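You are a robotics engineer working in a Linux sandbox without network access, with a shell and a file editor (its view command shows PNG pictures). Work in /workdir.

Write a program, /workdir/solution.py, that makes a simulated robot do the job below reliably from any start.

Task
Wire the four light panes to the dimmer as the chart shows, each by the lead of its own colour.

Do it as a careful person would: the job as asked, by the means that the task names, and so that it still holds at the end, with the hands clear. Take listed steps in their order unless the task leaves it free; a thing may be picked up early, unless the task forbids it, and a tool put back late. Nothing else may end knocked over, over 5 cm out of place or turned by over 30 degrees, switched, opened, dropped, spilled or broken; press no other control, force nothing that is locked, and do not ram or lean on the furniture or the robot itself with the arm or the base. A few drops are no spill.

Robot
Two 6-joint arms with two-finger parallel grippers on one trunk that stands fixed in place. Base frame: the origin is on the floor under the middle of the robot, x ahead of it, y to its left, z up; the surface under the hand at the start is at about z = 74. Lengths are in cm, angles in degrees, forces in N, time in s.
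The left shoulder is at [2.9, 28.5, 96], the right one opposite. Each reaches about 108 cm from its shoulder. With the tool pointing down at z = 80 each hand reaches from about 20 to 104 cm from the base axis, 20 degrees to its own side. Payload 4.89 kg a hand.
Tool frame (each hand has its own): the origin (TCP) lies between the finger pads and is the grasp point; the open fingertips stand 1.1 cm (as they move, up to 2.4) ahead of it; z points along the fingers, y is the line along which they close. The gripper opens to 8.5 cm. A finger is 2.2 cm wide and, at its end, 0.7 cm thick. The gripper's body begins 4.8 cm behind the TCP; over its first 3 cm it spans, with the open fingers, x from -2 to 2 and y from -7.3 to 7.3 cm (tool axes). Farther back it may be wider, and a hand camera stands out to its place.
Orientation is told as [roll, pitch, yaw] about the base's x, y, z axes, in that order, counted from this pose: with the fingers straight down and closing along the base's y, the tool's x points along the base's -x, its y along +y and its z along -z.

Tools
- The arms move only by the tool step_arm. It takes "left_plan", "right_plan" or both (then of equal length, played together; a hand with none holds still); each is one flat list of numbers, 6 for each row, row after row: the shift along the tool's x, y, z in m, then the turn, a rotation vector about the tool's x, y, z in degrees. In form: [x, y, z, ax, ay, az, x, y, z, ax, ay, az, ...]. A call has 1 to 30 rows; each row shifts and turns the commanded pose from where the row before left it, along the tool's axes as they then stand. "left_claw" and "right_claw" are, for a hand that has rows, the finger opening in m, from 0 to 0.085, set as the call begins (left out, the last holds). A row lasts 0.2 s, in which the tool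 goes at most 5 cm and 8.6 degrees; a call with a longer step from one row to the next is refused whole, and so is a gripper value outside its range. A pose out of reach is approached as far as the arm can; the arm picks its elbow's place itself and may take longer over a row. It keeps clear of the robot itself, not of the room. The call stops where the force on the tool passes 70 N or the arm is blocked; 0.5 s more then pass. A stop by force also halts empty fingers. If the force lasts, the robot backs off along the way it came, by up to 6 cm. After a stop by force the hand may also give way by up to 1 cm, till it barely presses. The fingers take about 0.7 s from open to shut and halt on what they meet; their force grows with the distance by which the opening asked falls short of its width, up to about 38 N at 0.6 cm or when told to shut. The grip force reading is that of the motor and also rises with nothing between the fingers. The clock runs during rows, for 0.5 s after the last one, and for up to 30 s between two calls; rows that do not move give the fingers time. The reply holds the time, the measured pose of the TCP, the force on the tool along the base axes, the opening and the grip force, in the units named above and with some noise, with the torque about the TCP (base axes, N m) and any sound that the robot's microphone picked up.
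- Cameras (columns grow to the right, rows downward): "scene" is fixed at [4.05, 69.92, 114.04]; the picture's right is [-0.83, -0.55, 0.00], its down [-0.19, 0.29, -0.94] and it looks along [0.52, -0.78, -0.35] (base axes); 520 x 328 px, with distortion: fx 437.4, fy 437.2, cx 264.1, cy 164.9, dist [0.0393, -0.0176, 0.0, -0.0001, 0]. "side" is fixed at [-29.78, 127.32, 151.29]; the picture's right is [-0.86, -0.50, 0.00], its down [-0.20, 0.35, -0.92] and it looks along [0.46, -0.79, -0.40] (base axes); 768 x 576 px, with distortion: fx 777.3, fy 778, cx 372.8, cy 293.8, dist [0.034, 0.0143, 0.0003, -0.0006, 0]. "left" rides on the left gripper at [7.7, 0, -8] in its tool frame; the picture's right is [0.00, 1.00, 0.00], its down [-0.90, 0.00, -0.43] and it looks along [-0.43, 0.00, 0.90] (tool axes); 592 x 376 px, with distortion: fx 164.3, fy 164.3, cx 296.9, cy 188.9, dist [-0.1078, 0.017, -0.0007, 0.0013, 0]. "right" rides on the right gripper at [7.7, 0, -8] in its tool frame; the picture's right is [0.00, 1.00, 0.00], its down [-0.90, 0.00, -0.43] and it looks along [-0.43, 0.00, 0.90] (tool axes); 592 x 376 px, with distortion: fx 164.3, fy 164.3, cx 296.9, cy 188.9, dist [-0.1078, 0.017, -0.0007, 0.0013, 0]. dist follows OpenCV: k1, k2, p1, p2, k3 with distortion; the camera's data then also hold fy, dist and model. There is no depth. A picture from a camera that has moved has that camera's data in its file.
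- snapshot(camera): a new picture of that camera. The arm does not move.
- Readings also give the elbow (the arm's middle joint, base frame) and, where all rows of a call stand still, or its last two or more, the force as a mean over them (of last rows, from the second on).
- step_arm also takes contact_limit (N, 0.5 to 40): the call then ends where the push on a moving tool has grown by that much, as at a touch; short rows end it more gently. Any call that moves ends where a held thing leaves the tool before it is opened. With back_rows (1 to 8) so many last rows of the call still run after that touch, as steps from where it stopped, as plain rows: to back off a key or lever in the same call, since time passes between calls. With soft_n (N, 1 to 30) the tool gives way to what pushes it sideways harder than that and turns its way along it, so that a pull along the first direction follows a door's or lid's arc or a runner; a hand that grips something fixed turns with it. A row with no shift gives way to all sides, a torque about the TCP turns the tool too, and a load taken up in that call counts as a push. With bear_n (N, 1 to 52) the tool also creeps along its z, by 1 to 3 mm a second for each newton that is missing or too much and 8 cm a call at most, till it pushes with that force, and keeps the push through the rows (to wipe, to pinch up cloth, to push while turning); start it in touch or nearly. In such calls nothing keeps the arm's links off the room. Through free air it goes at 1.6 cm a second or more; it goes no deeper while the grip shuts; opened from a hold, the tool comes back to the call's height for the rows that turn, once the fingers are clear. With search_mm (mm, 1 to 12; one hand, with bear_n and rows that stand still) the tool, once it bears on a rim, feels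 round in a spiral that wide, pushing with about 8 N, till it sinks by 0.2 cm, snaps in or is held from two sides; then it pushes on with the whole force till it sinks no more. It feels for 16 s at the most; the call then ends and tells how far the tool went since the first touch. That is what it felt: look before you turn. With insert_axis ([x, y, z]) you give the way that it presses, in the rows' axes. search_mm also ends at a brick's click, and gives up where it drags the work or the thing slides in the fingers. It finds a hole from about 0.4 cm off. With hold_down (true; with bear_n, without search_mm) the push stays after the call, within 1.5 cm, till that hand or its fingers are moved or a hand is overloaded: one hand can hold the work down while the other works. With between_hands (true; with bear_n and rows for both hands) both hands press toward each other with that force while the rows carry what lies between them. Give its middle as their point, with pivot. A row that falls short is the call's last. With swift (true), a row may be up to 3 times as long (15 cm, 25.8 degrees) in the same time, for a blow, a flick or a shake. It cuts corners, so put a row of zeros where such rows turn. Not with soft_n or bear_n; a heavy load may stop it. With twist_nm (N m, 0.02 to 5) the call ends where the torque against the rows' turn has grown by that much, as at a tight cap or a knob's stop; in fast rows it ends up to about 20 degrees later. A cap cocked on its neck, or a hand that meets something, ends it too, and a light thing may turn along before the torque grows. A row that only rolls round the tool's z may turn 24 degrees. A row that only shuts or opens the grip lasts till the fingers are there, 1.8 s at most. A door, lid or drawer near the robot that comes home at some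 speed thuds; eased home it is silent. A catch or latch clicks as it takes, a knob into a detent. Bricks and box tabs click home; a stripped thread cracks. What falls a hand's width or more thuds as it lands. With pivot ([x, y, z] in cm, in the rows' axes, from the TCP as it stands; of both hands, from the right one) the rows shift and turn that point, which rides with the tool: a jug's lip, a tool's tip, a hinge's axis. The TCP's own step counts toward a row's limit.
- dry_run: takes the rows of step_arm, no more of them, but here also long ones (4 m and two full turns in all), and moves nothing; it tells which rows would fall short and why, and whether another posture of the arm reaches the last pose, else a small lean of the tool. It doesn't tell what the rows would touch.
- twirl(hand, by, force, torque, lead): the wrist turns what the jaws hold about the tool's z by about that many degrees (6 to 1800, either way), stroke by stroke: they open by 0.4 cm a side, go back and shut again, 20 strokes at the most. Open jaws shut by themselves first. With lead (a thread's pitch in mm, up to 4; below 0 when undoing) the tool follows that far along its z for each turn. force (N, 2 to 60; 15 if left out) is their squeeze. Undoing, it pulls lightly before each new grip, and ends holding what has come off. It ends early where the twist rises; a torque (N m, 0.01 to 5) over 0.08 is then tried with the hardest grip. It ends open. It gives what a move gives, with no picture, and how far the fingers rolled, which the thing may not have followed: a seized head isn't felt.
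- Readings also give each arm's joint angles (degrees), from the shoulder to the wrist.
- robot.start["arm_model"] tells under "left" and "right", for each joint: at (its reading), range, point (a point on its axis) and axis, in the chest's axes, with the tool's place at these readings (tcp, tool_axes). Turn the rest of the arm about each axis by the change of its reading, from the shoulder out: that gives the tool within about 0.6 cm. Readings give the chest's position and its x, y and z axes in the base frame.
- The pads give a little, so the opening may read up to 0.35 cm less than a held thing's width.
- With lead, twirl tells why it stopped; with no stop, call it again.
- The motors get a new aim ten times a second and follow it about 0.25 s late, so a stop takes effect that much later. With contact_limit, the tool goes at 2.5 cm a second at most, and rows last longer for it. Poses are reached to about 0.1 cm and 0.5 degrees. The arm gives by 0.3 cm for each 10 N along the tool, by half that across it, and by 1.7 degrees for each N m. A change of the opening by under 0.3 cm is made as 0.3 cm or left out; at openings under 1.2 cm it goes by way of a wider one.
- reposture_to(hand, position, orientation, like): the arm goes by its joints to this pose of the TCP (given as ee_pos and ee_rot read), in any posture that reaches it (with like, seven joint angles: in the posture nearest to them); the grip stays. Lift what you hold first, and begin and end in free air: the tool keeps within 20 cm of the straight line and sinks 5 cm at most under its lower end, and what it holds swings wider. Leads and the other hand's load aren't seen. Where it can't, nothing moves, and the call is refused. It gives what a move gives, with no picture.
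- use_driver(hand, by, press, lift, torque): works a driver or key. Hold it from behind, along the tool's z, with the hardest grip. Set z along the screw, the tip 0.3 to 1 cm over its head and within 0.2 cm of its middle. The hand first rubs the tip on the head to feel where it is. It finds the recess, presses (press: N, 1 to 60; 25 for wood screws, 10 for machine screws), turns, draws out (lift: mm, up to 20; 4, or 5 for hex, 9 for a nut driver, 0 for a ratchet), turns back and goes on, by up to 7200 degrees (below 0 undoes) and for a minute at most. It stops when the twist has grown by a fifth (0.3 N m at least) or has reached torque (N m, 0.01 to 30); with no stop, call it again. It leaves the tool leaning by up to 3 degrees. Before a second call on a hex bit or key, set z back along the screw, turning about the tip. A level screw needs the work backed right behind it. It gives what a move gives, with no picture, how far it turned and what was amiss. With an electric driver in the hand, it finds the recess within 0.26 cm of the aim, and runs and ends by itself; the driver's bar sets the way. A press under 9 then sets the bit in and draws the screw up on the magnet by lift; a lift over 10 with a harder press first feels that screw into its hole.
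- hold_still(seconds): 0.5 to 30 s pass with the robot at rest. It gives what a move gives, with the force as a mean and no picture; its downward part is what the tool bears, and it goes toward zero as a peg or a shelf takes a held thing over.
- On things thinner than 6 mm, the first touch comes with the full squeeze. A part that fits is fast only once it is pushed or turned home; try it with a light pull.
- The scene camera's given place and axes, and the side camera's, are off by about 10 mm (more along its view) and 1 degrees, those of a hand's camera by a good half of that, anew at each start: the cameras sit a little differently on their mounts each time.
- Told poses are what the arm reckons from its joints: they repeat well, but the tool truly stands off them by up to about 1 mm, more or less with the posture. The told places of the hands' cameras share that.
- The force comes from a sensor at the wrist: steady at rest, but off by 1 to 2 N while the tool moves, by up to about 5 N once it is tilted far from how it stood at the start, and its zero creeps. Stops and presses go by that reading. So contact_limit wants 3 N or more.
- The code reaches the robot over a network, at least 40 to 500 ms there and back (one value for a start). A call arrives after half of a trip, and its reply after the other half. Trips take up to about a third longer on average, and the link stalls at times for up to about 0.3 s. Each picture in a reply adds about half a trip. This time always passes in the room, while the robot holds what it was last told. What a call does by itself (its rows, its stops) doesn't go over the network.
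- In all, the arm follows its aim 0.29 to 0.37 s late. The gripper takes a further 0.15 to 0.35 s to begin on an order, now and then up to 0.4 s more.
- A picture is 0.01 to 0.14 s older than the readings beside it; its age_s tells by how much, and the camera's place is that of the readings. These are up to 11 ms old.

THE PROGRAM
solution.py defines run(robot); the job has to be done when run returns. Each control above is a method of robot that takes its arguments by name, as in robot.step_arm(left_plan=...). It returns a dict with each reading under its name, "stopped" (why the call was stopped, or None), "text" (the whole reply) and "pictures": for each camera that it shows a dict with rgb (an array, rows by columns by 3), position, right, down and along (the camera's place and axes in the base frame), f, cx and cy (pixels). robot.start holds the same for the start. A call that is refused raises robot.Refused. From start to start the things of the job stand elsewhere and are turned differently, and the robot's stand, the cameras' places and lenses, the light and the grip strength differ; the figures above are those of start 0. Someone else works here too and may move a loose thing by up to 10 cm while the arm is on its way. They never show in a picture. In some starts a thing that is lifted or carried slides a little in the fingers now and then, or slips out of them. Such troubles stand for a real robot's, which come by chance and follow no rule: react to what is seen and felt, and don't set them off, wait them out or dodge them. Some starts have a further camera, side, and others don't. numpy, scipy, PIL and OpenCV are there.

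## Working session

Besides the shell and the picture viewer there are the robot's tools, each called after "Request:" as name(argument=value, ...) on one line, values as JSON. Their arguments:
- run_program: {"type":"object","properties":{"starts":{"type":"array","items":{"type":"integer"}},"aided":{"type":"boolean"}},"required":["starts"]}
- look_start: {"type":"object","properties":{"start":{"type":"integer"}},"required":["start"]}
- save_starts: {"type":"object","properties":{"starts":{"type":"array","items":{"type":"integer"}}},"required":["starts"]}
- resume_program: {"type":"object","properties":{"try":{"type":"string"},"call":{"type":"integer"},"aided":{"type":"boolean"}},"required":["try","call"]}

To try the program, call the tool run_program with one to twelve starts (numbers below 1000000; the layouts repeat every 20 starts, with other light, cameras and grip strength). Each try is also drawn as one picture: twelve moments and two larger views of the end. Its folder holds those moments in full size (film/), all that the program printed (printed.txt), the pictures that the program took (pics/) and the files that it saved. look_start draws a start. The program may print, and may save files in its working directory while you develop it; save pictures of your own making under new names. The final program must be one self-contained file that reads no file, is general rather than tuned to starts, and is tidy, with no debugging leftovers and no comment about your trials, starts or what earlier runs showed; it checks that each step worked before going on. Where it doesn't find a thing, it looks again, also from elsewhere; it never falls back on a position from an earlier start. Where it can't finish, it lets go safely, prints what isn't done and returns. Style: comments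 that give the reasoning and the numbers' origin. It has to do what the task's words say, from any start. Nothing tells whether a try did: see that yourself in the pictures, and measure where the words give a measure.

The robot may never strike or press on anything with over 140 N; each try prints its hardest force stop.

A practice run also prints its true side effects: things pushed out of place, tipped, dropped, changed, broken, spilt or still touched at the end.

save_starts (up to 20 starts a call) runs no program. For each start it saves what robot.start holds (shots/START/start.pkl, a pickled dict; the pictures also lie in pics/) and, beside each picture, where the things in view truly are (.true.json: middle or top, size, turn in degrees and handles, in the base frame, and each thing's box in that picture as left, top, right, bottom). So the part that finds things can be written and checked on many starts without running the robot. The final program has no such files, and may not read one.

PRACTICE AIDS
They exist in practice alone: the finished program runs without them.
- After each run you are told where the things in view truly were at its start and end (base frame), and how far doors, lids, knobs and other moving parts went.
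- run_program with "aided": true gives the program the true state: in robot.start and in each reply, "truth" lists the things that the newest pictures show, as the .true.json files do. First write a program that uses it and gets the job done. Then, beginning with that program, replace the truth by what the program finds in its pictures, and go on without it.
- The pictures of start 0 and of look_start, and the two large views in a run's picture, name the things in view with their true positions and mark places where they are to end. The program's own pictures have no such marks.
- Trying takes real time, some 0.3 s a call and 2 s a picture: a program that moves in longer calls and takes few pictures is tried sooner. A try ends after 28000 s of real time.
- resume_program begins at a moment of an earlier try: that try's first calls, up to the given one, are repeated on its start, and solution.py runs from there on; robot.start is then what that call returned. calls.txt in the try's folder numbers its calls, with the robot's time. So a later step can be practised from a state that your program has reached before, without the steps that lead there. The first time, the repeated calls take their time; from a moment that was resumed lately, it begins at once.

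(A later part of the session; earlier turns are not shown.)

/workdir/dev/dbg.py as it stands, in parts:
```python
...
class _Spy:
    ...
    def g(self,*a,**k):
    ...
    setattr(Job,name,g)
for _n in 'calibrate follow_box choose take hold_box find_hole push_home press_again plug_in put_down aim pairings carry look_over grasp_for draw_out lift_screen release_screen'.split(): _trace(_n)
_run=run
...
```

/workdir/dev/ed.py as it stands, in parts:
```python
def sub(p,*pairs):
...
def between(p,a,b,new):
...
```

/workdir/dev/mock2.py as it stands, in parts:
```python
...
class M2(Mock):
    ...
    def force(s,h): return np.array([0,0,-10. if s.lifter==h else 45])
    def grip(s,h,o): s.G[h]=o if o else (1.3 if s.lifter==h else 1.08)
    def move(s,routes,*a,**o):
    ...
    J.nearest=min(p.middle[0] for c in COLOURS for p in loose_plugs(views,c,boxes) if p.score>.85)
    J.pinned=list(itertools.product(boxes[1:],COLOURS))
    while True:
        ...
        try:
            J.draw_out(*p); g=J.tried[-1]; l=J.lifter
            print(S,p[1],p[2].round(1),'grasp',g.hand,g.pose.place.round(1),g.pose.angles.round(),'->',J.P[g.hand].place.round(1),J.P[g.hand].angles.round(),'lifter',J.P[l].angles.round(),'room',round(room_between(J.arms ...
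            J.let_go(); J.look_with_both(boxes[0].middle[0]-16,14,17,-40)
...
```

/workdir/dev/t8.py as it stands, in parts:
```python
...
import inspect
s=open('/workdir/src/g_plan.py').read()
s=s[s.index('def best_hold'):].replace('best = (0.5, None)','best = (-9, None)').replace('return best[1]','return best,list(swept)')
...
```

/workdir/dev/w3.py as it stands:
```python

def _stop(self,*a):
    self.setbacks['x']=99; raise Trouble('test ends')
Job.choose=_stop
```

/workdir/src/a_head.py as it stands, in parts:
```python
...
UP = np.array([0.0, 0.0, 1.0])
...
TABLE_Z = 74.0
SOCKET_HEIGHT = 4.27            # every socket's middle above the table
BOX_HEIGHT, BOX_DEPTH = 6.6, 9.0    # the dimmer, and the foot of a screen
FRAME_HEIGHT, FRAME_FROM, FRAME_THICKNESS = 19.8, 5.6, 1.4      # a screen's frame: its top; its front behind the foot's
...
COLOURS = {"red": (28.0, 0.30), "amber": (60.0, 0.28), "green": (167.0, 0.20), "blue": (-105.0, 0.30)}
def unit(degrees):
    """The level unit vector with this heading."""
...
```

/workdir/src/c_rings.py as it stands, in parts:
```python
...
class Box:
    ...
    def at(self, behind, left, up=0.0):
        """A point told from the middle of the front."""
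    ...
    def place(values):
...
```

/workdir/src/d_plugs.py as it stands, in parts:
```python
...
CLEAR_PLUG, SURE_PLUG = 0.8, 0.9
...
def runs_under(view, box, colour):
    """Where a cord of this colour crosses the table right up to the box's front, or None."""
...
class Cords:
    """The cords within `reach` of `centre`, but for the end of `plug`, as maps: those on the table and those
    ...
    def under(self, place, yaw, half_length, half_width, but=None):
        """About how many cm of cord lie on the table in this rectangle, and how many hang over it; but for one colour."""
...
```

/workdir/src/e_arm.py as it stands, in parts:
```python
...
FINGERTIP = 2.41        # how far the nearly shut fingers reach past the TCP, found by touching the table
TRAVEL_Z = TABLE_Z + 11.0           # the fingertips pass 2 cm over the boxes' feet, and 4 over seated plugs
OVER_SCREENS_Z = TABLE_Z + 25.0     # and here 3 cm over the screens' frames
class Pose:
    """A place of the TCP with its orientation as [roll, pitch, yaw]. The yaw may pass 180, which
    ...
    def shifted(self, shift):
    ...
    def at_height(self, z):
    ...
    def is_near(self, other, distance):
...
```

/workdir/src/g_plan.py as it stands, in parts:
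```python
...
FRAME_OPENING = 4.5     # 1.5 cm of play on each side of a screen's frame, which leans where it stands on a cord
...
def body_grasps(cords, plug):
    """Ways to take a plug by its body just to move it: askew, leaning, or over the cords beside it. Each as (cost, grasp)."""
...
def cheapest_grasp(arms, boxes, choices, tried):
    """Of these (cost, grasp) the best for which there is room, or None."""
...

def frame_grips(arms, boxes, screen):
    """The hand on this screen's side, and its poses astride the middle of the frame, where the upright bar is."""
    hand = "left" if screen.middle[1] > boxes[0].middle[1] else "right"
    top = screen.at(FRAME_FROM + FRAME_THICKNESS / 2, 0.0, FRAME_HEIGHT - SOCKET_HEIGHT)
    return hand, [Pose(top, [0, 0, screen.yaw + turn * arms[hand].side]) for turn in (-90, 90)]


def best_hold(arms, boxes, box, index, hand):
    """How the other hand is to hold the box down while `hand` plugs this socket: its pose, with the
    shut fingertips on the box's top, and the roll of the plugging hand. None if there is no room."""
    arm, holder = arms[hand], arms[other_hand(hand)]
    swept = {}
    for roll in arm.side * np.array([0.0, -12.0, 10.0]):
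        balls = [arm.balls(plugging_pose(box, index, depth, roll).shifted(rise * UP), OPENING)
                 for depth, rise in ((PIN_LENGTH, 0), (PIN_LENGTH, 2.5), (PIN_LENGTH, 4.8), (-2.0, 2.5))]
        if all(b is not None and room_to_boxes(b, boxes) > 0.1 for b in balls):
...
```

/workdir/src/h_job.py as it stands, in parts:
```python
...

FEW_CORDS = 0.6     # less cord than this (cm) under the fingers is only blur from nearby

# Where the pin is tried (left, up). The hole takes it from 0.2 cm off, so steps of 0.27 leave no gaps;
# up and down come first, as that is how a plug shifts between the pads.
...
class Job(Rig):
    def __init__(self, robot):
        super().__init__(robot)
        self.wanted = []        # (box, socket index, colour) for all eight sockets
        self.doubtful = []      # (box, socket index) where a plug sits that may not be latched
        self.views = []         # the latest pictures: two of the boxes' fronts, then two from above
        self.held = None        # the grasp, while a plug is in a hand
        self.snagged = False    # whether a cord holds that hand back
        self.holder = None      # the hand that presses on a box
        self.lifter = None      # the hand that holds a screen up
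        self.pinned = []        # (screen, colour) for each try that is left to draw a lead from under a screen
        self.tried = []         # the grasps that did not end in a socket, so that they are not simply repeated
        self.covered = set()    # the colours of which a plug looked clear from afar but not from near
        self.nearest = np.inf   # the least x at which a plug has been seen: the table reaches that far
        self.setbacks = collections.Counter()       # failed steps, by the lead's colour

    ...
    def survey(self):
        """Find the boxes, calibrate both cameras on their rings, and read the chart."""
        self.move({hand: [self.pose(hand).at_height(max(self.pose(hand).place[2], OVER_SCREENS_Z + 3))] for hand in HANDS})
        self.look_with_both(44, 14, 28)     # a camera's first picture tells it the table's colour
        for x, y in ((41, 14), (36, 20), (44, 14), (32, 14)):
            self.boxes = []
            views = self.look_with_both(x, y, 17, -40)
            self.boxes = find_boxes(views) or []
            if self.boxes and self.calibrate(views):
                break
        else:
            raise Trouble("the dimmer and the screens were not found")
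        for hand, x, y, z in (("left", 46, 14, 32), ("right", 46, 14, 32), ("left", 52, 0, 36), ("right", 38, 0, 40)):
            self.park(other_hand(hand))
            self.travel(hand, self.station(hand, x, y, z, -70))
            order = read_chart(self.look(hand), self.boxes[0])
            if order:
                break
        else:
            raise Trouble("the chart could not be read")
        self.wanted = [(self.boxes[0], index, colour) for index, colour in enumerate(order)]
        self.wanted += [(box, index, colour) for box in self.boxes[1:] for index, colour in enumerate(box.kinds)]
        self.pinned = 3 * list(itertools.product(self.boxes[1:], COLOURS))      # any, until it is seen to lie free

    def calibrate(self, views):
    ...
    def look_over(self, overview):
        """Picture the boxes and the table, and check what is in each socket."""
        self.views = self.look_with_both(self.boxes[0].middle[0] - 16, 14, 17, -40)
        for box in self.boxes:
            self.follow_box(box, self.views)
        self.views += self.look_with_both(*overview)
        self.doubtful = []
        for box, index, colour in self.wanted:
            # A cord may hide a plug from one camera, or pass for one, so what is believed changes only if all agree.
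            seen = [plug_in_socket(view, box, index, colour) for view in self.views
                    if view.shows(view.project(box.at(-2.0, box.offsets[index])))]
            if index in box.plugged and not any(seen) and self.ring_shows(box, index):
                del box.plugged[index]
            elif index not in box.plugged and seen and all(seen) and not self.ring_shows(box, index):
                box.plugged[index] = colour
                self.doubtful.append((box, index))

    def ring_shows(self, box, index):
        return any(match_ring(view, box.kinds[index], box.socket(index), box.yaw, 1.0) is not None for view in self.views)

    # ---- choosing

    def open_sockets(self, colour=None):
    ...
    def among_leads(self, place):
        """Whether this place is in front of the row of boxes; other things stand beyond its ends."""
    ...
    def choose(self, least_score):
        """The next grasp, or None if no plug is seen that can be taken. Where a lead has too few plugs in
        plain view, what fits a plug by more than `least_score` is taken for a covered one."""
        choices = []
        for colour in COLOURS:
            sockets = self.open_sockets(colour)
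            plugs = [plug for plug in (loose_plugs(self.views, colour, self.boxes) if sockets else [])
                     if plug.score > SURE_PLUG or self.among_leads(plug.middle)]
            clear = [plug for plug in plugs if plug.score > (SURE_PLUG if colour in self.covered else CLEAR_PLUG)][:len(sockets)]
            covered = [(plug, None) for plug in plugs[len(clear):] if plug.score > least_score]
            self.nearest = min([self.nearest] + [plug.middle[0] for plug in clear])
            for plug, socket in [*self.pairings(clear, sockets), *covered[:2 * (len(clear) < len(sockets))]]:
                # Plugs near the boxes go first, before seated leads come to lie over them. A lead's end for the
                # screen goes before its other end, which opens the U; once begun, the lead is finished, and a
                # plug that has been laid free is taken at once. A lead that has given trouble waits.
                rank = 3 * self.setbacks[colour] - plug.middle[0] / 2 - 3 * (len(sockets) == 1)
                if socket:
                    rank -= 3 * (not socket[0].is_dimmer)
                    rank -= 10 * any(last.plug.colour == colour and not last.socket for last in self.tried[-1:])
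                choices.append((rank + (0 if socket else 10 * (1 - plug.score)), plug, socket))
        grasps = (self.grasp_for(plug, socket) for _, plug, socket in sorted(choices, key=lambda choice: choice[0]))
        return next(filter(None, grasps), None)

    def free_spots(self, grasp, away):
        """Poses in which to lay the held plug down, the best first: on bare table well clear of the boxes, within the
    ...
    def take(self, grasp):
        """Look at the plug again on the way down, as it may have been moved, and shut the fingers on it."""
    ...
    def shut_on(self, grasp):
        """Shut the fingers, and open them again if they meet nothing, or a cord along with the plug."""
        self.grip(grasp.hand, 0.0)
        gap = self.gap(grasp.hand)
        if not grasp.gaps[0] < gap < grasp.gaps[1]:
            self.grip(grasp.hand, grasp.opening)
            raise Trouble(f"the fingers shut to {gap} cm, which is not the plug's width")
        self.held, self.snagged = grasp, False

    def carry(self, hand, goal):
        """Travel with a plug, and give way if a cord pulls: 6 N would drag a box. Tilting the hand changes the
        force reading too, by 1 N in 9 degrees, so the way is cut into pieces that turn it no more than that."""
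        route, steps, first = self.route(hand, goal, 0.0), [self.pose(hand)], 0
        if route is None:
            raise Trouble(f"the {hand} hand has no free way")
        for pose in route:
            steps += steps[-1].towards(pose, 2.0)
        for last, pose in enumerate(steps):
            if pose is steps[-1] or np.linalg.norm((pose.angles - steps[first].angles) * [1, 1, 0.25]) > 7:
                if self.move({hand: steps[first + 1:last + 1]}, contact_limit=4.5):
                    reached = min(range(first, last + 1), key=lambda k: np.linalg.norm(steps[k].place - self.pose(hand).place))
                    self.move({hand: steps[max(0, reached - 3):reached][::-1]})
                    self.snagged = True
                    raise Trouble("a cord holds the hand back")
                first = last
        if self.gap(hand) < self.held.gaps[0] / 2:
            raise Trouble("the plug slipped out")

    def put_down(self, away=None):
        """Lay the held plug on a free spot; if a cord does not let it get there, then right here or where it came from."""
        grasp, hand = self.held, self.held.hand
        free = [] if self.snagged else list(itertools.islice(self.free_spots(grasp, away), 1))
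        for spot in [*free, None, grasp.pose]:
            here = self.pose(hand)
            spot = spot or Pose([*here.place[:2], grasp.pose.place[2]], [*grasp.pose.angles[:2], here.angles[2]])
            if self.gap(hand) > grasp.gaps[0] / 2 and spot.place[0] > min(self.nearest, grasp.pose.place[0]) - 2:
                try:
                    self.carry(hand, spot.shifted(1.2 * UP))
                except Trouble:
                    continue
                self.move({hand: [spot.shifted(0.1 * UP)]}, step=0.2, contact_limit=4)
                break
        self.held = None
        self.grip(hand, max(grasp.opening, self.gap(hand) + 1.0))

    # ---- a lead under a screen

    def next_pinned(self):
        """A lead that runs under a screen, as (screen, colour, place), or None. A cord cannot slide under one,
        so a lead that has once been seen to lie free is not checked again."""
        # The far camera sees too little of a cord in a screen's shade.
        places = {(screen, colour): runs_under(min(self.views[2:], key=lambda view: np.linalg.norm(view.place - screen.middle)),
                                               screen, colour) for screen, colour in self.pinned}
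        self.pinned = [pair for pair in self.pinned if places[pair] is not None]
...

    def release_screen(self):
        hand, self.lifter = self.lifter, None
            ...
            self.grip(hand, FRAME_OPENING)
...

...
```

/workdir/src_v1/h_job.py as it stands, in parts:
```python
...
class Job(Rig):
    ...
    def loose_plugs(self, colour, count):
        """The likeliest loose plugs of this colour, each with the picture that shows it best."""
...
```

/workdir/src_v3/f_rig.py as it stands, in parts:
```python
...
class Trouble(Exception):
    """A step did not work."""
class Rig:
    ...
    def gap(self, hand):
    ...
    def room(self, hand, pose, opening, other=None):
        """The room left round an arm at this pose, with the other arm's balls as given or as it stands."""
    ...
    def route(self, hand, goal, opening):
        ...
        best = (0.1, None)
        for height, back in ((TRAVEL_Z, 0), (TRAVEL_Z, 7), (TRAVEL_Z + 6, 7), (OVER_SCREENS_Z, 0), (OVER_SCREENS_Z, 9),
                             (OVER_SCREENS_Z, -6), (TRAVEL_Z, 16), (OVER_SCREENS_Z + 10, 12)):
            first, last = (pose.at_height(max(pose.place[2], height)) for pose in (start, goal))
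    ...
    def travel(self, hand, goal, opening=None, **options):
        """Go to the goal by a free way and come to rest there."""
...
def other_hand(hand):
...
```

View /tmp/a.png

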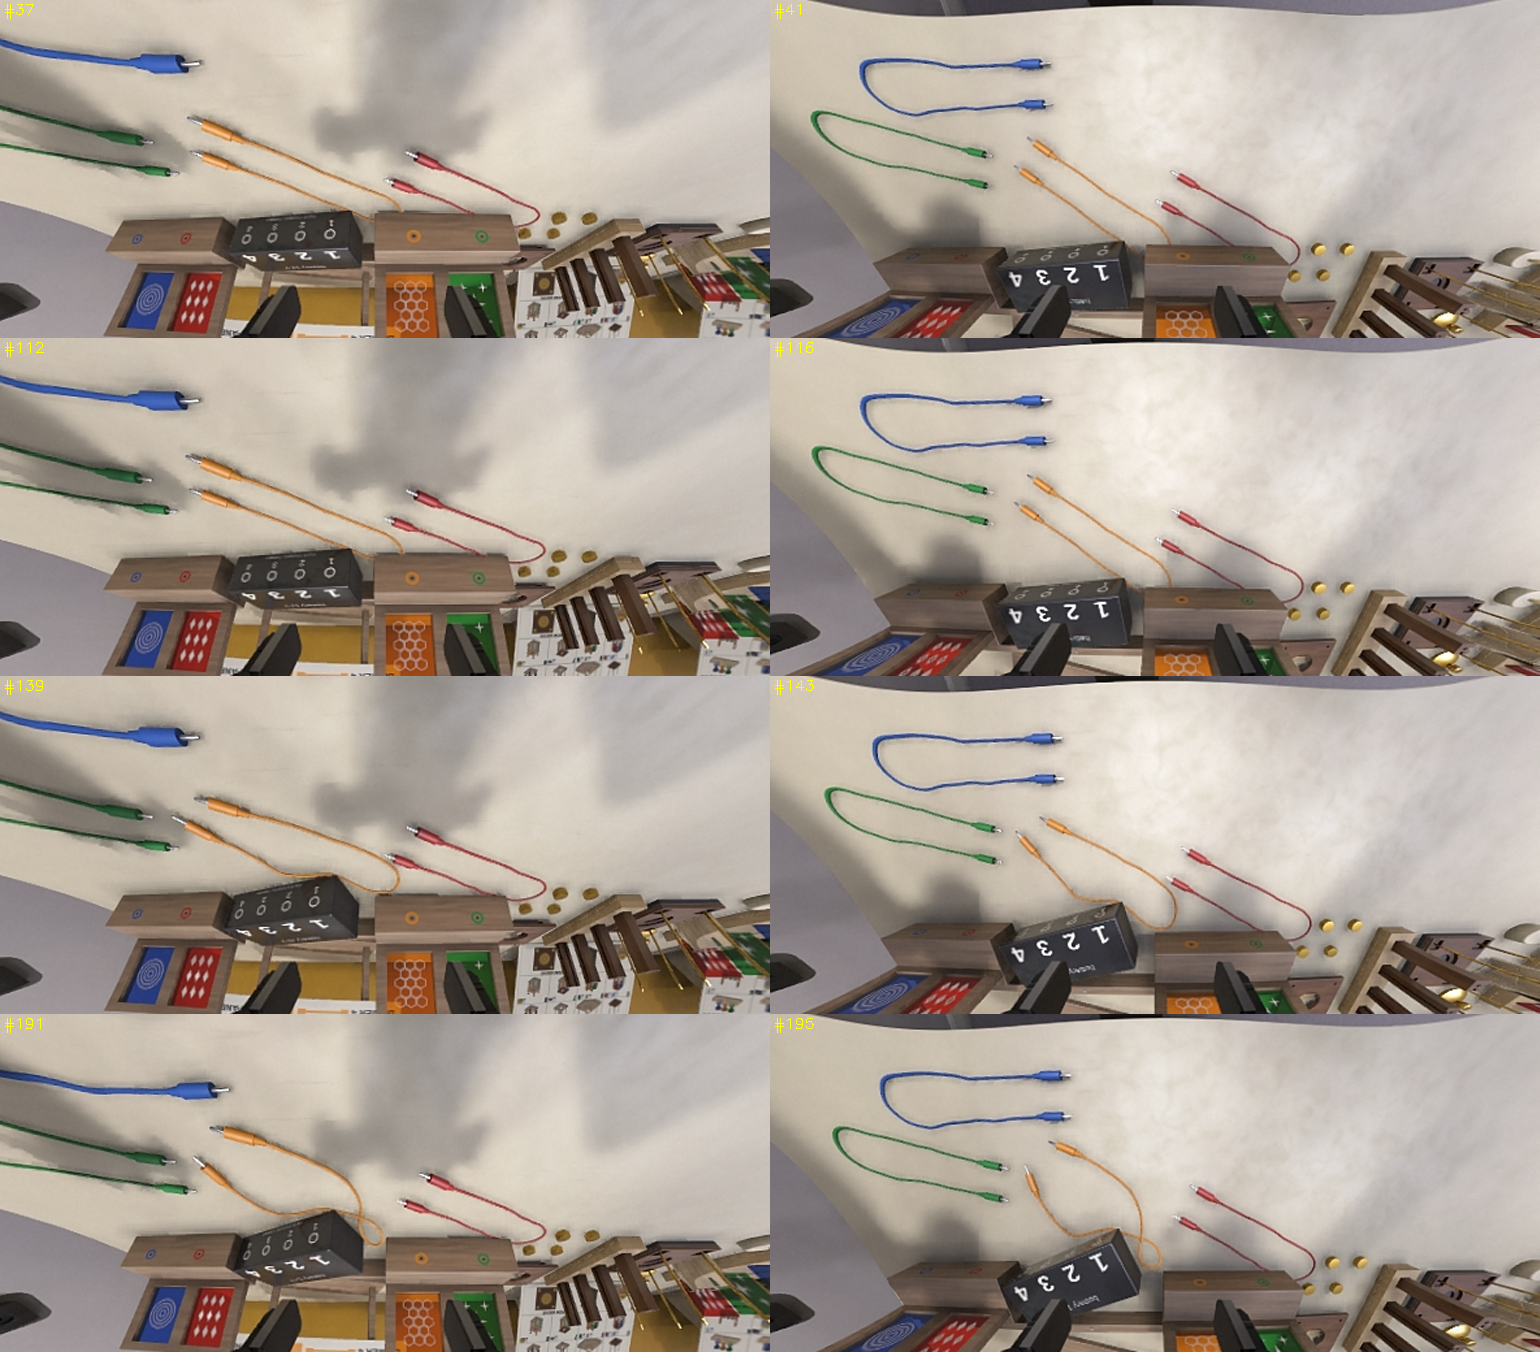

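```bash
cd /workdir; cat > /tmp/e.py <<'EOF'
from ed import *
between('g_plan.py','def frame_grips','def best_hold','')
between('h_job.py','    # ---- a lead under a screen','    def release_screen','''    # ---- a lead under a box

    def next_pinned(self):
        """A lead that runs under a box, as (box, colour, place), or None. A cord cannot slide under
        one, so a lead that has once been seen to lie free is not checked again."""
        # The far camera sees too little of a cord in a box's shade.
        places = {(box, colour): runs_under(min(self.views[2:], key=lambda view: np.linalg.norm(view.place - box.middle)), box, colour)
                  for box, colour in self.pinned}
        self.pinned = [pair for pair in self.pinned if places[pair] is not None]
        return (*self.pinned[0], places[self.pinned.pop(0)]) if self.pinned else None

    def draw_out(self, box, colour, place):
        """A box that stands on a cord would be dragged along, so one hand sees to the box while the
        other draws the lead out. The plug nearer to that place is on the strand that runs farther under."""
        helper = "left" if place[1] > self.boxes[0].middle[1] else "right"
        choices = [(cost + np.linalg.norm(plug.middle - place) / 5, grasp) for plug in self.plugs[colour] if plug.score > CLEAR_PLUG
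                   for cost, grasp in body_grasps(Cords(self.views, self.boxes, plug.middle, 7.0, plug), plug) if grasp.hand != helper]
        grasp = cheapest_grasp(self.arms, self.boxes, choices, self.tried)
        if grasp is None:
            raise Trouble("a lead that runs under a box cannot be taken")
        self.take(grasp)
        self.pull = 0.0     # if the box cannot be seen to, the plug stays here
        if box.is_dimmer:
            self.brace(helper, box, place)
            self.pull = 12.0    # about twice the friction under half of its weight
        else:
            self.lift_screen(helper, box)
            self.pull = GENTLE_PULL
        self.put_down(place)

    def brace(self, hand, box, place):
        """The dimmer is too deep for the gripper, so the fingertips stand against its front, near the top."""
        left = np.clip((place - box.middle) @ unit(box.yaw + 90), 2 - box.width / 2, box.width / 2 - 2)
        tcp = box.at(-2.0, left, BOX_HEIGHT - SOCKET_HEIGHT - 1.3 + FINGERTIP)
        pose = max((Pose(tcp, [0, 0, box.yaw + turn]) for turn in (0, 90, -90, 45, -45)),
                   key=lambda pose: min(self.room(hand, pose, 0.0), 0.6))
        self.travel(hand, pose, 0.0, contact_limit=8)
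        self.move({hand: [pose.shifted(1.3 * unit(box.yaw))]}, step=0.3, contact_limit=5)

    def lift_screen(self, hand, screen):
        """Take the frame at its middle, where the upright bar is, and raise it by a few cords' thickness."""
        top = screen.at(FRAME_FROM + FRAME_THICKNESS / 2, 0.0, FRAME_HEIGHT - SOCKET_HEIGHT)
        pose = max((Pose(top, [0, 0, screen.yaw + turn * self.arms[hand].side]) for turn in (-90, 90)),
                   key=lambda pose: min(self.room(hand, pose, FRAME_OPENING), 1.0))
        self.travel(hand, pose.at_height(OVER_SCREENS_Z), FRAME_OPENING)
        self.lifter = hand
        if self.move({hand: [pose]}, rest=1, contact_limit=5):
            raise Trouble("the screen's frame is not where it was expected")
        self.grip(hand, 0.0)
        if abs(self.gap(hand) - FRAME_THICKNESS) > 0.5:
            raise Trouble("the fingers did not take the screen's frame")
        # The foot's weight lies in front of the frame, so the foot swings back by 0.6 cm; the hand makes up for that.
        self.move({hand: [pose.shifted(1.4 * UP - 0.6 * unit(screen.yaw))]}, step=0.3, rest=2)
        if self.force(hand)[2] > -6:        # half of its weight
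            raise Trouble("the screen did not come up")

''')
sub('h_job.py',
('''FEW_CORDS = 0.6     # less cord than this (cm) under the fingers is only blur from nearby
''','''FEW_CORDS = 0.6     # less cord than this (cm) under the fingers is only blur from nearby
GENTLE_PULL = 4.5   # above the noise of a moving hand's force reading, below the 7 N at which a box slides
'''),
('''        self.snagged = False    # whether a cord holds that hand back
''','''        self.pull = GENTLE_PULL     # how hard that hand may pull at the cord; 0 once the cord has held it back
'''),
('''        self.pinned = []        # (screen, colour) for each try that is left to draw a lead from under a screen
''','''        self.pinned = []        # (box, colour) for each try that is left to draw a lead from under a box
'''),
('''        self.held = None        # the grasp''','''        self.plugs = {}         # the loose plugs in them, by colour
        self.held = None        # the grasp'''),
('''        self.pinned = 3 * list(itertools.product(self.boxes[1:], COLOURS))      # any, until it is seen to lie free
''','''        self.pinned = [pair for pair in itertools.product(self.boxes, COLOURS) for _ in range(3)]
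'''),
('''                self.doubtful.append((box, index))

''','''                self.doubtful.append((box, index))
        for colour in COLOURS:
            plugs = loose_plugs(self.views, colour, self.boxes) if self.open_sockets(colour) else []
            self.plugs[colour] = [plug for plug in plugs if plug.score > SURE_PLUG or self.among_leads(plug.middle)]
            self.nearest = min([self.nearest] + [plug.middle[0] for plug in plugs if plug.score > CLEAR_PLUG])

'''),
('''        for colour in COLOURS:
            sockets = self.open_sockets(colour)
            plugs = [plug for plug in (loose_plugs(self.views, colour, self.boxes) if sockets else [])
                     if plug.score > SURE_PLUG or self.among_leads(plug.middle)]
''','''        for colour, plugs in self.plugs.items():
            sockets = self.open_sockets(colour)
'''),
('''            self.nearest = min([self.nearest] + [plug.middle[0] for plug in clear])
''',''),
('self.held, self.snagged = grasp, False','self.held, self.pull = grasp, GENTLE_PULL'),
('''"""Travel with a plug, and give way if a cord pulls: 6 N would drag a box. Tilting the hand changes the
        force reading too, by 1 N in 9 degrees, so the way is cut into pieces that turn it no more than that."""''',
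'''"""Travel with a plug, and give way if a cord pulls. Tilting the hand changes the force reading
        too, by 1 N in 9 degrees, so the way is cut into pieces that turn it no more than that."""'''),
('contact_limit=4.5):','contact_limit=self.pull or GENTLE_PULL):'),
('''                    self.snagged = True
''','''                    self.pull = 0.0
'''),
('''free = [] if self.snagged else list(itertools.islice(self.free_spots(grasp, away), 1))''','''free = list(itertools.islice(self.free_spots(grasp, away), 1)) if self.pull else []'''),
)
sub('f_rig.py',('''        for height, back in ((TRAVEL_Z, 0), (TRAVEL_Z, 7), (TRAVEL_Z + 6, 7), (OVER_SCREENS_Z, 0), (OVER_SCREENS_Z, 9),
''','''        lowest = TABLE_Z if start.at_height(goal.place[2]).is_near(goal, 1.0) else TRAVEL_Z     # straight up or down needs no height
        for height, back in ((lowest, 0), (TRAVEL_Z, 7), (TRAVEL_Z + 6, 7), (OVER_SCREENS_Z, 0), (OVER_SCREENS_Z, 9),
'''))
EOF
PYTHONPATH=dev python /tmp/e.py; sed -i "s/draw_out lift_screen/draw_out brace lift_screen/" dev/dbg.py; dev/mk.sh dev/dbg.py dev/w3.py; cd dev; python - <<'EOF'
s=open('mock2.py').read()
s=s.replace("J.pinned=list(itertools.product(boxes[1:],COLOURS))","J.pinned=list(itertools.product(boxes,COLOURS)); J.plugs={c:loose_plugs(views,c,boxes) for c in COLOURS}").replace("l=J.lifter","l=other_hand(g.hand)").replace("print(S,p[1],p[2]","print(S,p[0].kinds[0],p[1],p[2]").replace("'lifter',J.P[l].angles.round()","'helper',J.P[l].place.round(1),J.P[l].angles.round()")
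open('mock2.py','w').write(s)
EOF
python mock2.py $(seq 0 19)
```

```text
5 green red [54.4 15.7 74.3] grasp right [49.2  7.7 76.5] [ 0.  0. 87.] -> [31.2 -8.3 76.6] [ 0.  0. 87.] helper [57.  25.4 95.3] [  0.   0. -68.] room 8.4 nearest 25.8
7 green red [53.9 12.7 74.3] grasp right [46.7  5.4 76.5] [ 0.  0. 75.] -> [28.7  3.4 76.6] [ 0.  0. 75.] helper [58.  23.1 95.4] [  0.   0. -79.] room 9.8 nearest 27.9
8 green amber [52.8 18.4 74.2] grasp right [41.3 -0.6 76.5] [ 0.  0. 58.] -> [27.3 -8.6 76.6] [ 0.  0. 58.] helper [57.6 24.5 95.3] [  0.   0. -76.] room 18.7 nearest 27.2
10 red green [ 48.3 -31.3  74.2] grasp left [ 43.8 -10.2  76.5] [  0.   0. -80.] -> [35.8  7.8 76.6] [  0.   0. -80.] helper [ 57.3 -26.7  95.3] [ 0.  0. 64.] room 9.8 nearest 25.6
12 red green [ 52.5 -20.1  74.1] grasp left [43.5 -3.7 76.5] [  0.   0. -64.] -> [39.5 12.3 76.6] [  0.   0. -64.] helper [ 58.  -24.4  95.2] [ 0.  0. 79.] room 14.0 nearest 27.9
14 red green [ 55.5 -26.1  74.2] grasp left [47.4 -9.9 76.5] [  0.   0. -66.] -> [33.4  8.1 76.6] [  0.   0. -66.] helper [ 61.4 -23.1  95.3] [ 0.  0. 94.] room 8.1 nearest 32.8
16 red TROUBLE the left hand has no free way
16 green red [60.4 20.  74.2] grasp right [53.9 -0.5 76.5] [ 0.  0. 30.] -> [ 41.9 -18.5  76.6] [ 0.  0. 30.] helper [66.2 23.9 95.2] [  0.   0. -86.] room 15.6 nearest 33.4
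19 white amber [53.1  2.5 74.1] grasp right [42.8 -9.7 76.5] [ 0.  0. 52.] -> [28.8  0.3 76.6] [ 0.  0. 52.] helper [52.9  2.1 81.7] [0. 0. 6.] room 1.9 nearest 28.5
19 green red [53.9 21.6 74.3] grasp right [47.5 10.6 76.5] [ 0.  0. 62.] -> [29.5 -1.4 76.6] [ 0.  0. 62.] helper [60.  18.3 95.3] [  0.   0. -91.] room 3.6 nearest 28.5
19 green amber [53.7 11.5 74.3] grasp right [39.  -6.8 76.5] [ 0.  0. 52.] -> [ 37.  -24.8  76.6] [ 0.  0. 92.] helper [60.  18.3 95.3] [  0.   0. -91.] room 21.1 nearest 28.5
```

Request:
run_program(starts=[5,7,10,16,19], aided=true)

```text
start 5: the program ran to its end; ended at 150 s after 69 calls; force stops 0; side effects: none; picture: runs/023_start5/film.png
truly, at the start (base frame, cm): green lead middle [45.7, -25.3, 74.2]; green plug middle [38.9, -13.3, 74.5], turned -164.0 degrees; green plug middle [42.8, -10.6, 74.5], turned 36.0 degrees; amber lead middle [41.0, 15.0, 74.2]; amber plug middle [31.6, 3.9, 74.5], turned -18.0 degrees; amber plug middle [35.7, 1.5, 74.5], turned -26.0 degrees; red lead middle [52.3, 21.6, 74.2]; red plug middle [49.2, 7.3, 74.5], turned 47.0 degrees; red plug middle [54.0, 7.1, 74.5], turned 0.0 degrees; blue lead middle [23.8, -25.9, 73.9]; blue plug middle [25.8, -11.5, 74.5], turned -18.0 degrees; blue plug middle [30.4, -13.0, 74.5], turned -18.0 degrees; green and amber screen middle [56.1, 24.9, 84.0], turned -67.0 degrees; red and blue screen middle [58.4, -23.4, 83.9], turned -88.0 degrees; dimmer middle [61.0, 0.0, 77.3], turned -90.0 degrees; brass thumb nut middle [60.5, 40.0, 74.7], turned 90.0 degrees
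truly, at the end (base frame, cm): green lead middle [45.7, -25.3, 74.2]; green plug middle [38.9, -13.3, 74.5], turned -164.0 degrees; green plug middle [42.8, -10.6, 74.5], turned 36.0 degrees; amber lead middle [41.2, 14.9, 74.2]; amber plug middle [31.6, 3.9, 74.6], turned -22.0 degrees; amber plug middle [35.7, 1.5, 74.5], turned 139.0 degrees; red lead middle [36.9, 10.0, 74.6]; red plug middle [31.0, -8.6, 74.5], turned -7.0 degrees; red plug middle [54.6, 6.7, 74.5], turned 49.0 degrees; blue lead middle [23.7, -25.8, 73.8]; blue plug middle [25.8, -11.4, 74.6], turned -18.0 degrees; blue plug middle [30.4, -12.9, 74.5], turned -19.0 degrees
Giving up: test ends
Not done: the red lead in dimmer socket 1; the green lead in dimmer socket 2; the blue lead in dimmer socket 3; the amber lead in dimmer socket 4; the red lead in its pane's socket; the blue lead in its pane's socket; the green lead in its pane's socket; the amber lead in its pane's socket.
calls 69 real 130

start 7: the program ran to its end; ended at 172 s after 69 calls; force stops 0; side effects: none; picture: runs/023_start7/film.png
truly, at the start (base frame, cm): green lead middle [35.0, -25.4, 74.3]; green plug middle [39.4, -11.8, 74.5], turned 160.0 degrees; green plug middle [43.9, -13.5, 74.5], turned 145.0 degrees; amber lead middle [25.5, 28.4, 74.2]; amber plug middle [28.0, 14.0, 74.5], turned -161.0 degrees; amber plug middle [32.5, 15.7, 74.5], turned -161.0 degrees; red lead middle [52.7, 18.1, 74.2]; red plug middle [46.5, 5.0, 74.5], turned -2.0 degrees; red plug middle [51.1, 3.6, 74.5], turned -12.0 degrees; blue lead middle [33.3, -18.5, 74.2]; blue plug middle [30.8, -3.6, 74.5], turned 175.0 degrees; blue plug middle [35.5, -4.7, 74.5], turned 0.0 degrees; green and amber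 screen middle [57.0, 22.8, 84.0], turned -79.0 degrees; red and blue screen middle [53.1, -23.7, 83.9], turned -91.0 degrees; wiring chart middle [78.8, -8.1, 91.3], turned -79.0 degrees; dimmer middle [59.2, -1.0, 77.3], turned -95.0 degrees
truly, at the end (base frame, cm): green lead middle [35.0, -25.4, 74.3]; green plug middle [39.4, -11.8, 74.5], turned 160.0 degrees; green plug middle [43.9, -13.5, 74.5], turned 145.0 degrees; amber lead middle [25.5, 28.4, 74.2]; amber plug middle [28.0, 14.0, 74.5], turned -161.0 degrees; amber plug middle [32.5, 15.7, 74.6], turned -161.0 degrees; red lead middle [34.9, 5.4, 74.3]; red plug middle [28.5, -13.0, 74.6], turned -15.0 degrees; red plug middle [52.9, 2.4, 74.5], turned 53.0 degrees; blue lead middle [33.3, -18.5, 74.2]; blue plug middle [30.8, -3.6, 74.6], turned 177.0 degrees; blue plug middle [35.5, -4.7, 74.6], turned 4.0 degrees
Giving up: test ends
Not done: the red lead in dimmer socket 1; the green lead in dimmer socket 2; the blue lead in dimmer socket 3; the amber lead in dimmer socket 4; the red lead in its pane's socket; the blue lead in its pane's socket; the green lead in its pane's socket; the amber lead in its pane's socket.
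calls 69 real 134

start 10: the program ran to its end; ended at 168 s after 69 calls; force stops 0; side effects: none; picture: runs/023_start10/film.png
truly, at the start (base frame, cm): green lead middle [44.1, -24.3, 74.2]; green plug middle [39.0, -10.7, 74.5], turned 167.0 degrees; green plug middle [43.7, -9.8, 74.5], turned -172.0 degrees; amber lead middle [24.6, 15.1, 74.1]; amber plug middle [25.7, 0.9, 74.5], turned -167.0 degrees; amber plug middle [31.3, 1.7, 74.5], turned -162.0 degrees; red lead middle [41.5, 16.0, 74.2]; red plug middle [41.2, 1.4, 74.5], turned 22.0 degrees; red plug middle [45.9, 2.1, 74.5], turned 14.0 degrees; blue lead middle [31.3, -26.5, 74.2]; blue plug middle [30.2, -12.0, 74.5], turned 146.0 degrees; blue plug middle [35.0, -12.5, 74.5], turned -2.0 degrees; red and blue screen middle [56.4, -26.3, 84.0], turned -116.0 degrees; green and amber screen middle [61.0, 24.0, 83.9], turned -90.0 degrees; wiring chart middle [74.5, -8.3, 91.3], turned -92.0 degrees; dimmer middle [59.4, -0.4, 77.3], turned -85.0 degrees
truly, at the end (base frame, cm): green lead middle [43.9, -8.5, 74.2]; green plug middle [35.7, -9.9, 74.5], turned 17.0 degrees; green plug middle [33.7, 8.1, 74.5], turned 24.0 degrees; amber lead middle [24.6, 15.1, 74.1]; amber plug middle [25.7, 0.9, 74.5], turned -167.0 degrees; amber plug middle [31.3, 1.7, 74.5], turned -162.0 degrees; red lead middle [41.5, 16.0, 74.2]; red plug middle [41.2, 1.4, 74.5], turned 22.0 degrees; red plug middle [45.9, 2.1, 74.5], turned 14.0 degrees; blue lead middle [31.3, -26.5, 74.2]; blue plug middle [30.2, -12.0, 74.5], turned 162.0 degrees; blue plug middle [34.8, -12.5, 74.5], turned -3.0 degrees
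Giving up: test ends
Not done: the red lead in dimmer socket 1; the green lead in dimmer socket 2; the blue lead in dimmer socket 3; the amber lead in dimmer socket 4; the red lead in its pane's socket; the blue lead in its pane's socket; the green lead in its pane's socket; the amber lead in its pane's socket.
calls 69 real 129

start 16: the program ran to its end; ended at 265 s after 126 calls; force stops 0; side effects: none; picture: runs/023_start16/film.png
truly, at the start (base frame, cm): green lead middle [51.4, -23.3, 74.2]; green plug middle [45.7, -10.9, 74.5], turned -168.0 degrees; green plug middle [49.8, -8.5, 74.5], turned 32.0 degrees; amber lead middle [47.0, 32.6, 74.2]; amber plug middle [47.7, 18.1, 74.5], turned 25.0 degrees; amber plug middle [52.4, 19.1, 74.5], turned 17.0 degrees; red lead middle [55.6, 13.5, 74.2]; red plug middle [49.1, 0.5, 74.5], turned 128.0 degrees; red plug middle [53.7, -0.9, 74.5], turned -8.0 degrees; blue lead middle [34.8, -21.6, 74.2]; blue plug middle [33.4, -7.1, 74.5], turned 147.0 degrees; blue plug middle [38.1, -7.4, 74.5], turned 0.0 degrees; green and amber screen middle [65.0, 23.8, 83.9], turned -86.0 degrees; brass thumb nut middle [65.5, 40.0, 74.7], turned 90.0 degrees; wiring chart middle [79.8, 1.2, 91.3], turned -87.0 degrees; red and blue screen middle [60.7, -22.1, 83.9], turned -80.0 degrees
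truly, at the end (base frame, cm): green lead middle [51.4, -23.3, 74.2]; green plug middle [45.7, -10.9, 74.5], turned -168.0 degrees; green plug middle [49.8, -8.5, 74.5], turned 32.0 degrees; amber lead middle [47.0, 32.6, 74.2]; amber plug middle [47.7, 18.1, 74.6], turned 27.0 degrees; amber plug middle [52.4, 19.1, 74.6], turned 17.0 degrees; red lead middle [44.7, 1.0, 74.2]; red plug middle [43.0, -17.5, 74.5], turned -10.0 degrees; red plug middle [55.4, -4.2, 74.6], turned 4.0 degrees; blue lead middle [34.8, -21.6, 74.2]; blue plug middle [33.4, -7.1, 74.5], turned 147.0 degrees; blue plug middle [38.1, -7.4, 74.5], turned 0.0 degrees
#48 brace: the left hand has no free way
#67 brace: the left hand has no free way
#86 brace: the left hand has no free way
Giving up: test ends
Not done: the red lead in dimmer socket 1; the green lead in dimmer socket 2; the blue lead in dimmer socket 3; the amber lead in dimmer socket 4; the red lead in its pane's socket; the blue lead in its pane's socket; the green lead in its pane's socket; the amber lead in its pane's socket.
calls 126 real 209

start 19: the program ran to its end; ended at 383 s after 155 calls; force stops 0; side effects: none; picture: runs/023_start19/film.png
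truly, at the start (base frame, cm): green lead middle [37.5, -31.9, 74.2]; green plug middle [38.9, -17.4, 74.5], turned 130.0 degrees; green plug middle [43.5, -18.6, 74.5], turned -11.0 degrees; amber lead middle [49.6, 2.8, 74.2]; amber plug middle [38.9, -7.0, 74.5], turned -34.0 degrees; amber plug middle [42.6, -9.9, 74.5], turned 141.0 degrees; red lead middle [52.7, 25.1, 74.2]; red plug middle [43.7, 13.6, 74.5], turned -23.0 degrees; red plug middle [47.9, 11.3, 74.5], turned 149.0 degrees; blue lead middle [30.0, -21.1, 74.2]; blue plug middle [28.4, -6.6, 74.5], turned 148.0 degrees; blue plug middle [33.2, -6.9, 74.5], turned 0.0 degrees; green and amber screen middle [59.0, 18.4, 84.0], turned -91.0 degrees; red and blue screen middle [59.2, -28.3, 83.9], turned -90.0 degrees; dimmer middle [58.8, -5.1, 77.4], turned -84.0 degrees; brass thumb nut middle [60.5, 35.0, 74.7], turned 90.0 degrees
truly, at the end (base frame, cm): green lead middle [37.5, -31.9, 74.2]; green plug middle [39.2, -17.6, 74.6], turned -16.0 degrees; green plug middle [43.5, -18.6, 74.5], turned -6.0 degrees; amber lead middle [37.5, -0.1, 74.4]; amber plug middle [28.4, 18.2, 74.6], turned 104.0 degrees; amber plug middle [37.2, -26.0, 74.6], turned -3.0 degrees; red lead middle [37.5, 17.3, 74.2]; red plug middle [29.7, -0.4, 74.6], turned 80.0 degrees; red plug middle [48.7, 9.6, 74.6], turned 11.0 degrees; blue lead middle [30.0, -21.1, 74.2]; blue plug middle [28.4, -6.6, 74.5], turned 148.0 degrees; blue plug middle [33.2, -6.9, 74.5], turned 0.0 degrees
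#70 brace: the left hand has no free way
#89 brace: the left hand has no free way
Giving up: test ends
Not done: the red lead in dimmer socket 1; the green lead in dimmer socket 2; the blue lead in dimmer socket 3; the amber lead in dimmer socket 4; the red lead in its pane's socket; the blue lead in its pane's socket; the green lead in its pane's socket; the amber lead in its pane's socket.
calls 155 real 350
```

```bash
cd /workdir; awk '/^> draw_out/{f=1} f{print; n++} n>24{exit}' runs/023_start19/log.txt | cut -c1-170; for s in 19 5 7 10 16; do echo == $s; grep -h "follow_box\|^> draw_out" runs/023_start$s/log.txt | sed 's/< follow_box True Box//; s/78\...//' | tr -d '\n' | sed 's/> draw_out/\n&/g' | cut -c1-220; echo; done; python dev/pic.py 023_start19 1.3 2 41 64 127 151
```

```text
> draw_out (Box(white [54.39,-5.59,78.20] 6.0 []) amber [53.1,2.9,74.1])
> take (Grasp(right amber [42.74,-9.72] h-128 s0.97 to=None [42.74,-9.72,76.47] [0,0,52] o2.2))
  #43 t77/60 L 12r [36.10,37.99,117.98] [-0.2,0.2,-0.1] F[0.1,-0.5,0.0] g0.0 {'left_claw': 0.0} 
  #44 t80/62 R 9r [42.77,-9.72,84.91] [0.0,0.1,52.5] F[-0.5,-0.8,0.2] g2.16 {'right_claw': 0.022} 
  #45 snap right
< aim Grasp(right amber [42.75,-9.79] h-129 s0.96 to=None [42.75,-9.79,76.47] [0,0,52] o2.2) 
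  #46 t84/64 R 3r [42.68,-9.78,77.29] [0.0,0.1,52.4] F[0.1,-0.1,0.3] g2.16 {'cl': 6} 
  #47 t86/65 R 5r [42.79,-9.76,76.48] [0.0,0.1,52.4] F[-0.5,-0.3,-0.4] g2.16 {'cl': 4} 
  #48 t87/66 R 1r [42.78,-9.76,76.49] [0.0,0.1,52.4] F[-0.6,-0.3,-0.4] g1.08 {'right_claw': 0.0} 
> brace (left Box(white [54.39,-5.59,78.20] 6.0 []) [53.1,2.9,74.1])
  #49 t110/80 L 15r [51.57,2.04,81.62] [0.0,-0.1,5.8] F[0.1,0.4,1.0] g0.0 {'cl': 8, 'left_claw': 0.0} 
  #50 t112/82 L 5r [52.45,2.10,81.64] [0.0,0.0,6.3] F[-0.1,0.3,-0.1] g0.0 {'cl': 5} STOP row 5 (left hand): limit
> put_down ([53.1,2.9,74.1])
  #51 t123/101 R 12r [38.64,-22.31,84.97] [-0.1,-0.2,80.4] F[1.8,3.0,-1.6] g1.08 {'cl': 12.0} 
  #52 t129/112 R 7r [36.70,-27.81,77.70] [0.1,0.2,92.4] F[-0.8,-0.7,-0.1] g1.08 {'cl': 12.0} 
  #53 t132/115 R 6r [36.79,-27.78,76.78] [0.1,0.2,92.4] F[-0.1,-0.6,1.3] g1.08 {'cl': 4} STOP row 6 (right hand): limit
  #54 t133/117 R 1r [36.79,-27.78,76.78] [0.1,0.2,92.4] F[-0.2,-0.6,-0.7] g2.16 {'right_claw': 0.022} 
  #55 t134/119 L 1r [52.36,2.09,84.95] [0.0,0.0,6.2] F[-0.1,0.2,0.0] g0.0  
  #56 t135/120 R 3r [36.82,-27.78,84.95] [0.0,0.2,92.4] F[-0.4,-0.3,-0.2] g2.16  
> look_over ((47 14 24))
  #57 t138/122 L 9r [38.39,8.43,91.07] [-0.1,-39.7,0.3] F[1.8,3.9,0.2] g8.53 {'left_claw': 0.085} 
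  #58 t144/124 R 20r [38.40,-19.61,91.08] [0.3,-40.2,-0.1] F[-2.3,-1.1,-1.8] g8.53 {'right_claw': 0.085} 
  #59 snap left
  #60 snap right
< follow_box True Box(white [54.37,-5.57,78.17] 6.2 [])
== 19
(white [54.39,-5.59,] 6.0 [])(red [54.71,-28.41,] 0.4 [])(green [54.31,18.44,] -1.1 [])
> draw_out (Box(white [54.39,-5.59,] 6.0 []) amber [53.1,2.9,74.1])(white [54.37,-5.57,] 6.2 [])(red [54.66,-28.41,] 0.8 [])(green [54.26,18.43,] -1.4 [])
> draw_out (Box(white [54.37,-5.57,] 6.2 []) amber [52.9,3.9,74.1])(white [54.37,-5.57,] 6.2 [])(red [54.65,-28.40,] 1.0 [])(green [54.24,18.42,] -1.2 [])
> draw_out (Box(white [54.37,-5.57,] 6.2 []) amber [52.9,3.9,74.0])(white [54.36,-5.56,] 6.1 [])(red [54.72,-28.39,] 0.5 [])(green [54.22,18.42,] -1.3 [])
> draw_out (Box(green [54.22,18.42,] -1.3 []) red [53.9,22.5,74.2])(white [54.36,-5.56,] 6.1 [])(red [54.62,-28.37,] 0.9 [])(green [54.13,18.36,] -1.2 [])
> draw_out (Box(green [54.13,18.36,] -1.2 []) amber [53.6,11.1,74.3])(white [54.34,-5.59,] 6.1 [])(red [54.61,-28.40,] 1.0 [])(green [53.81,18.12,] -0.8 [])

== 5
(white [56.51,0.01,] 0.0 [])(red [53.93,-23.46,] 1.7 [])(green [51.85,23.24,] 22.0 [])
> draw_out (Box(green [51.85,23.24,] 22.0 []) red [54.5,15.6,74.2])(white [56.55,0.01,] 0.1 [])(red [53.91,-23.46,] 1.5 [])(green [51.48,23.15,] 22.1 [])

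== 7
(white [54.76,-0.68,] -5.1 [])(red [48.54,-23.68,] -0.7 [])(green [52.61,21.99,] 10.7 [])
> draw_out (Box(green [52.61,21.99,] 10.7 []) red [53.9,12.8,74.2])(white [54.77,-0.66,] -5.0 [])(red [48.56,-23.69,] -0.8 [])(green [52.40,21.99,] 10.6 [])

== 10
(white [54.86,-0.87,] 5.0 [])(red [52.32,-24.38,] -25.8 [])(green [56.47,23.94,] -0.0 [])
> draw_out (Box(red [52.32,-24.38,] -25.8 []) green [48.1,-32.2,74.2])(white [54.85,-0.85,] 5.0 [])(red [51.82,-24.25,] -25.6 [])(green [56.43,23.95,] 0.0 [])

== 16
(white [58.84,0.86,] 3.0 [])(red [56.31,-22.83,] 9.8 [])(green [60.49,23.50,] 4.0 [])
> draw_out (Box(white [58.84,0.86,] 3.0 []) red [57.9,10.8,74.1])(white [58.80,0.88,] 3.0 [])(red [56.30,-22.79,] 9.9 [])(green [60.47,23.49,] 3.9 [])
> draw_out (Box(white [58.80,0.88,] 3.0 []) red [57.9,10.8,74.2])(white [58.80,0.88,] 2.9 [])(red [56.28,-22.79,] 10.0 [])(green [60.44,23.49,] 4.1 [])
> draw_out (Box(white [58.80,0.88,] 2.9 []) red [57.9,9.7,74.2])(white [58.80,0.86,] 3.0 [])(red [56.27,-22.81,] 9.8 [])(green [60.46,23.46,] 3.9 [])
> draw_out (Box(green [60.46,23.46,] 3.9 []) red [60.3,19.6,74.2])(white [58.81,0.87,] 3.0 [])(red [56.28,-22.80,] 10.1 [])(green [59.93,23.50,] 3.6 [])
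```

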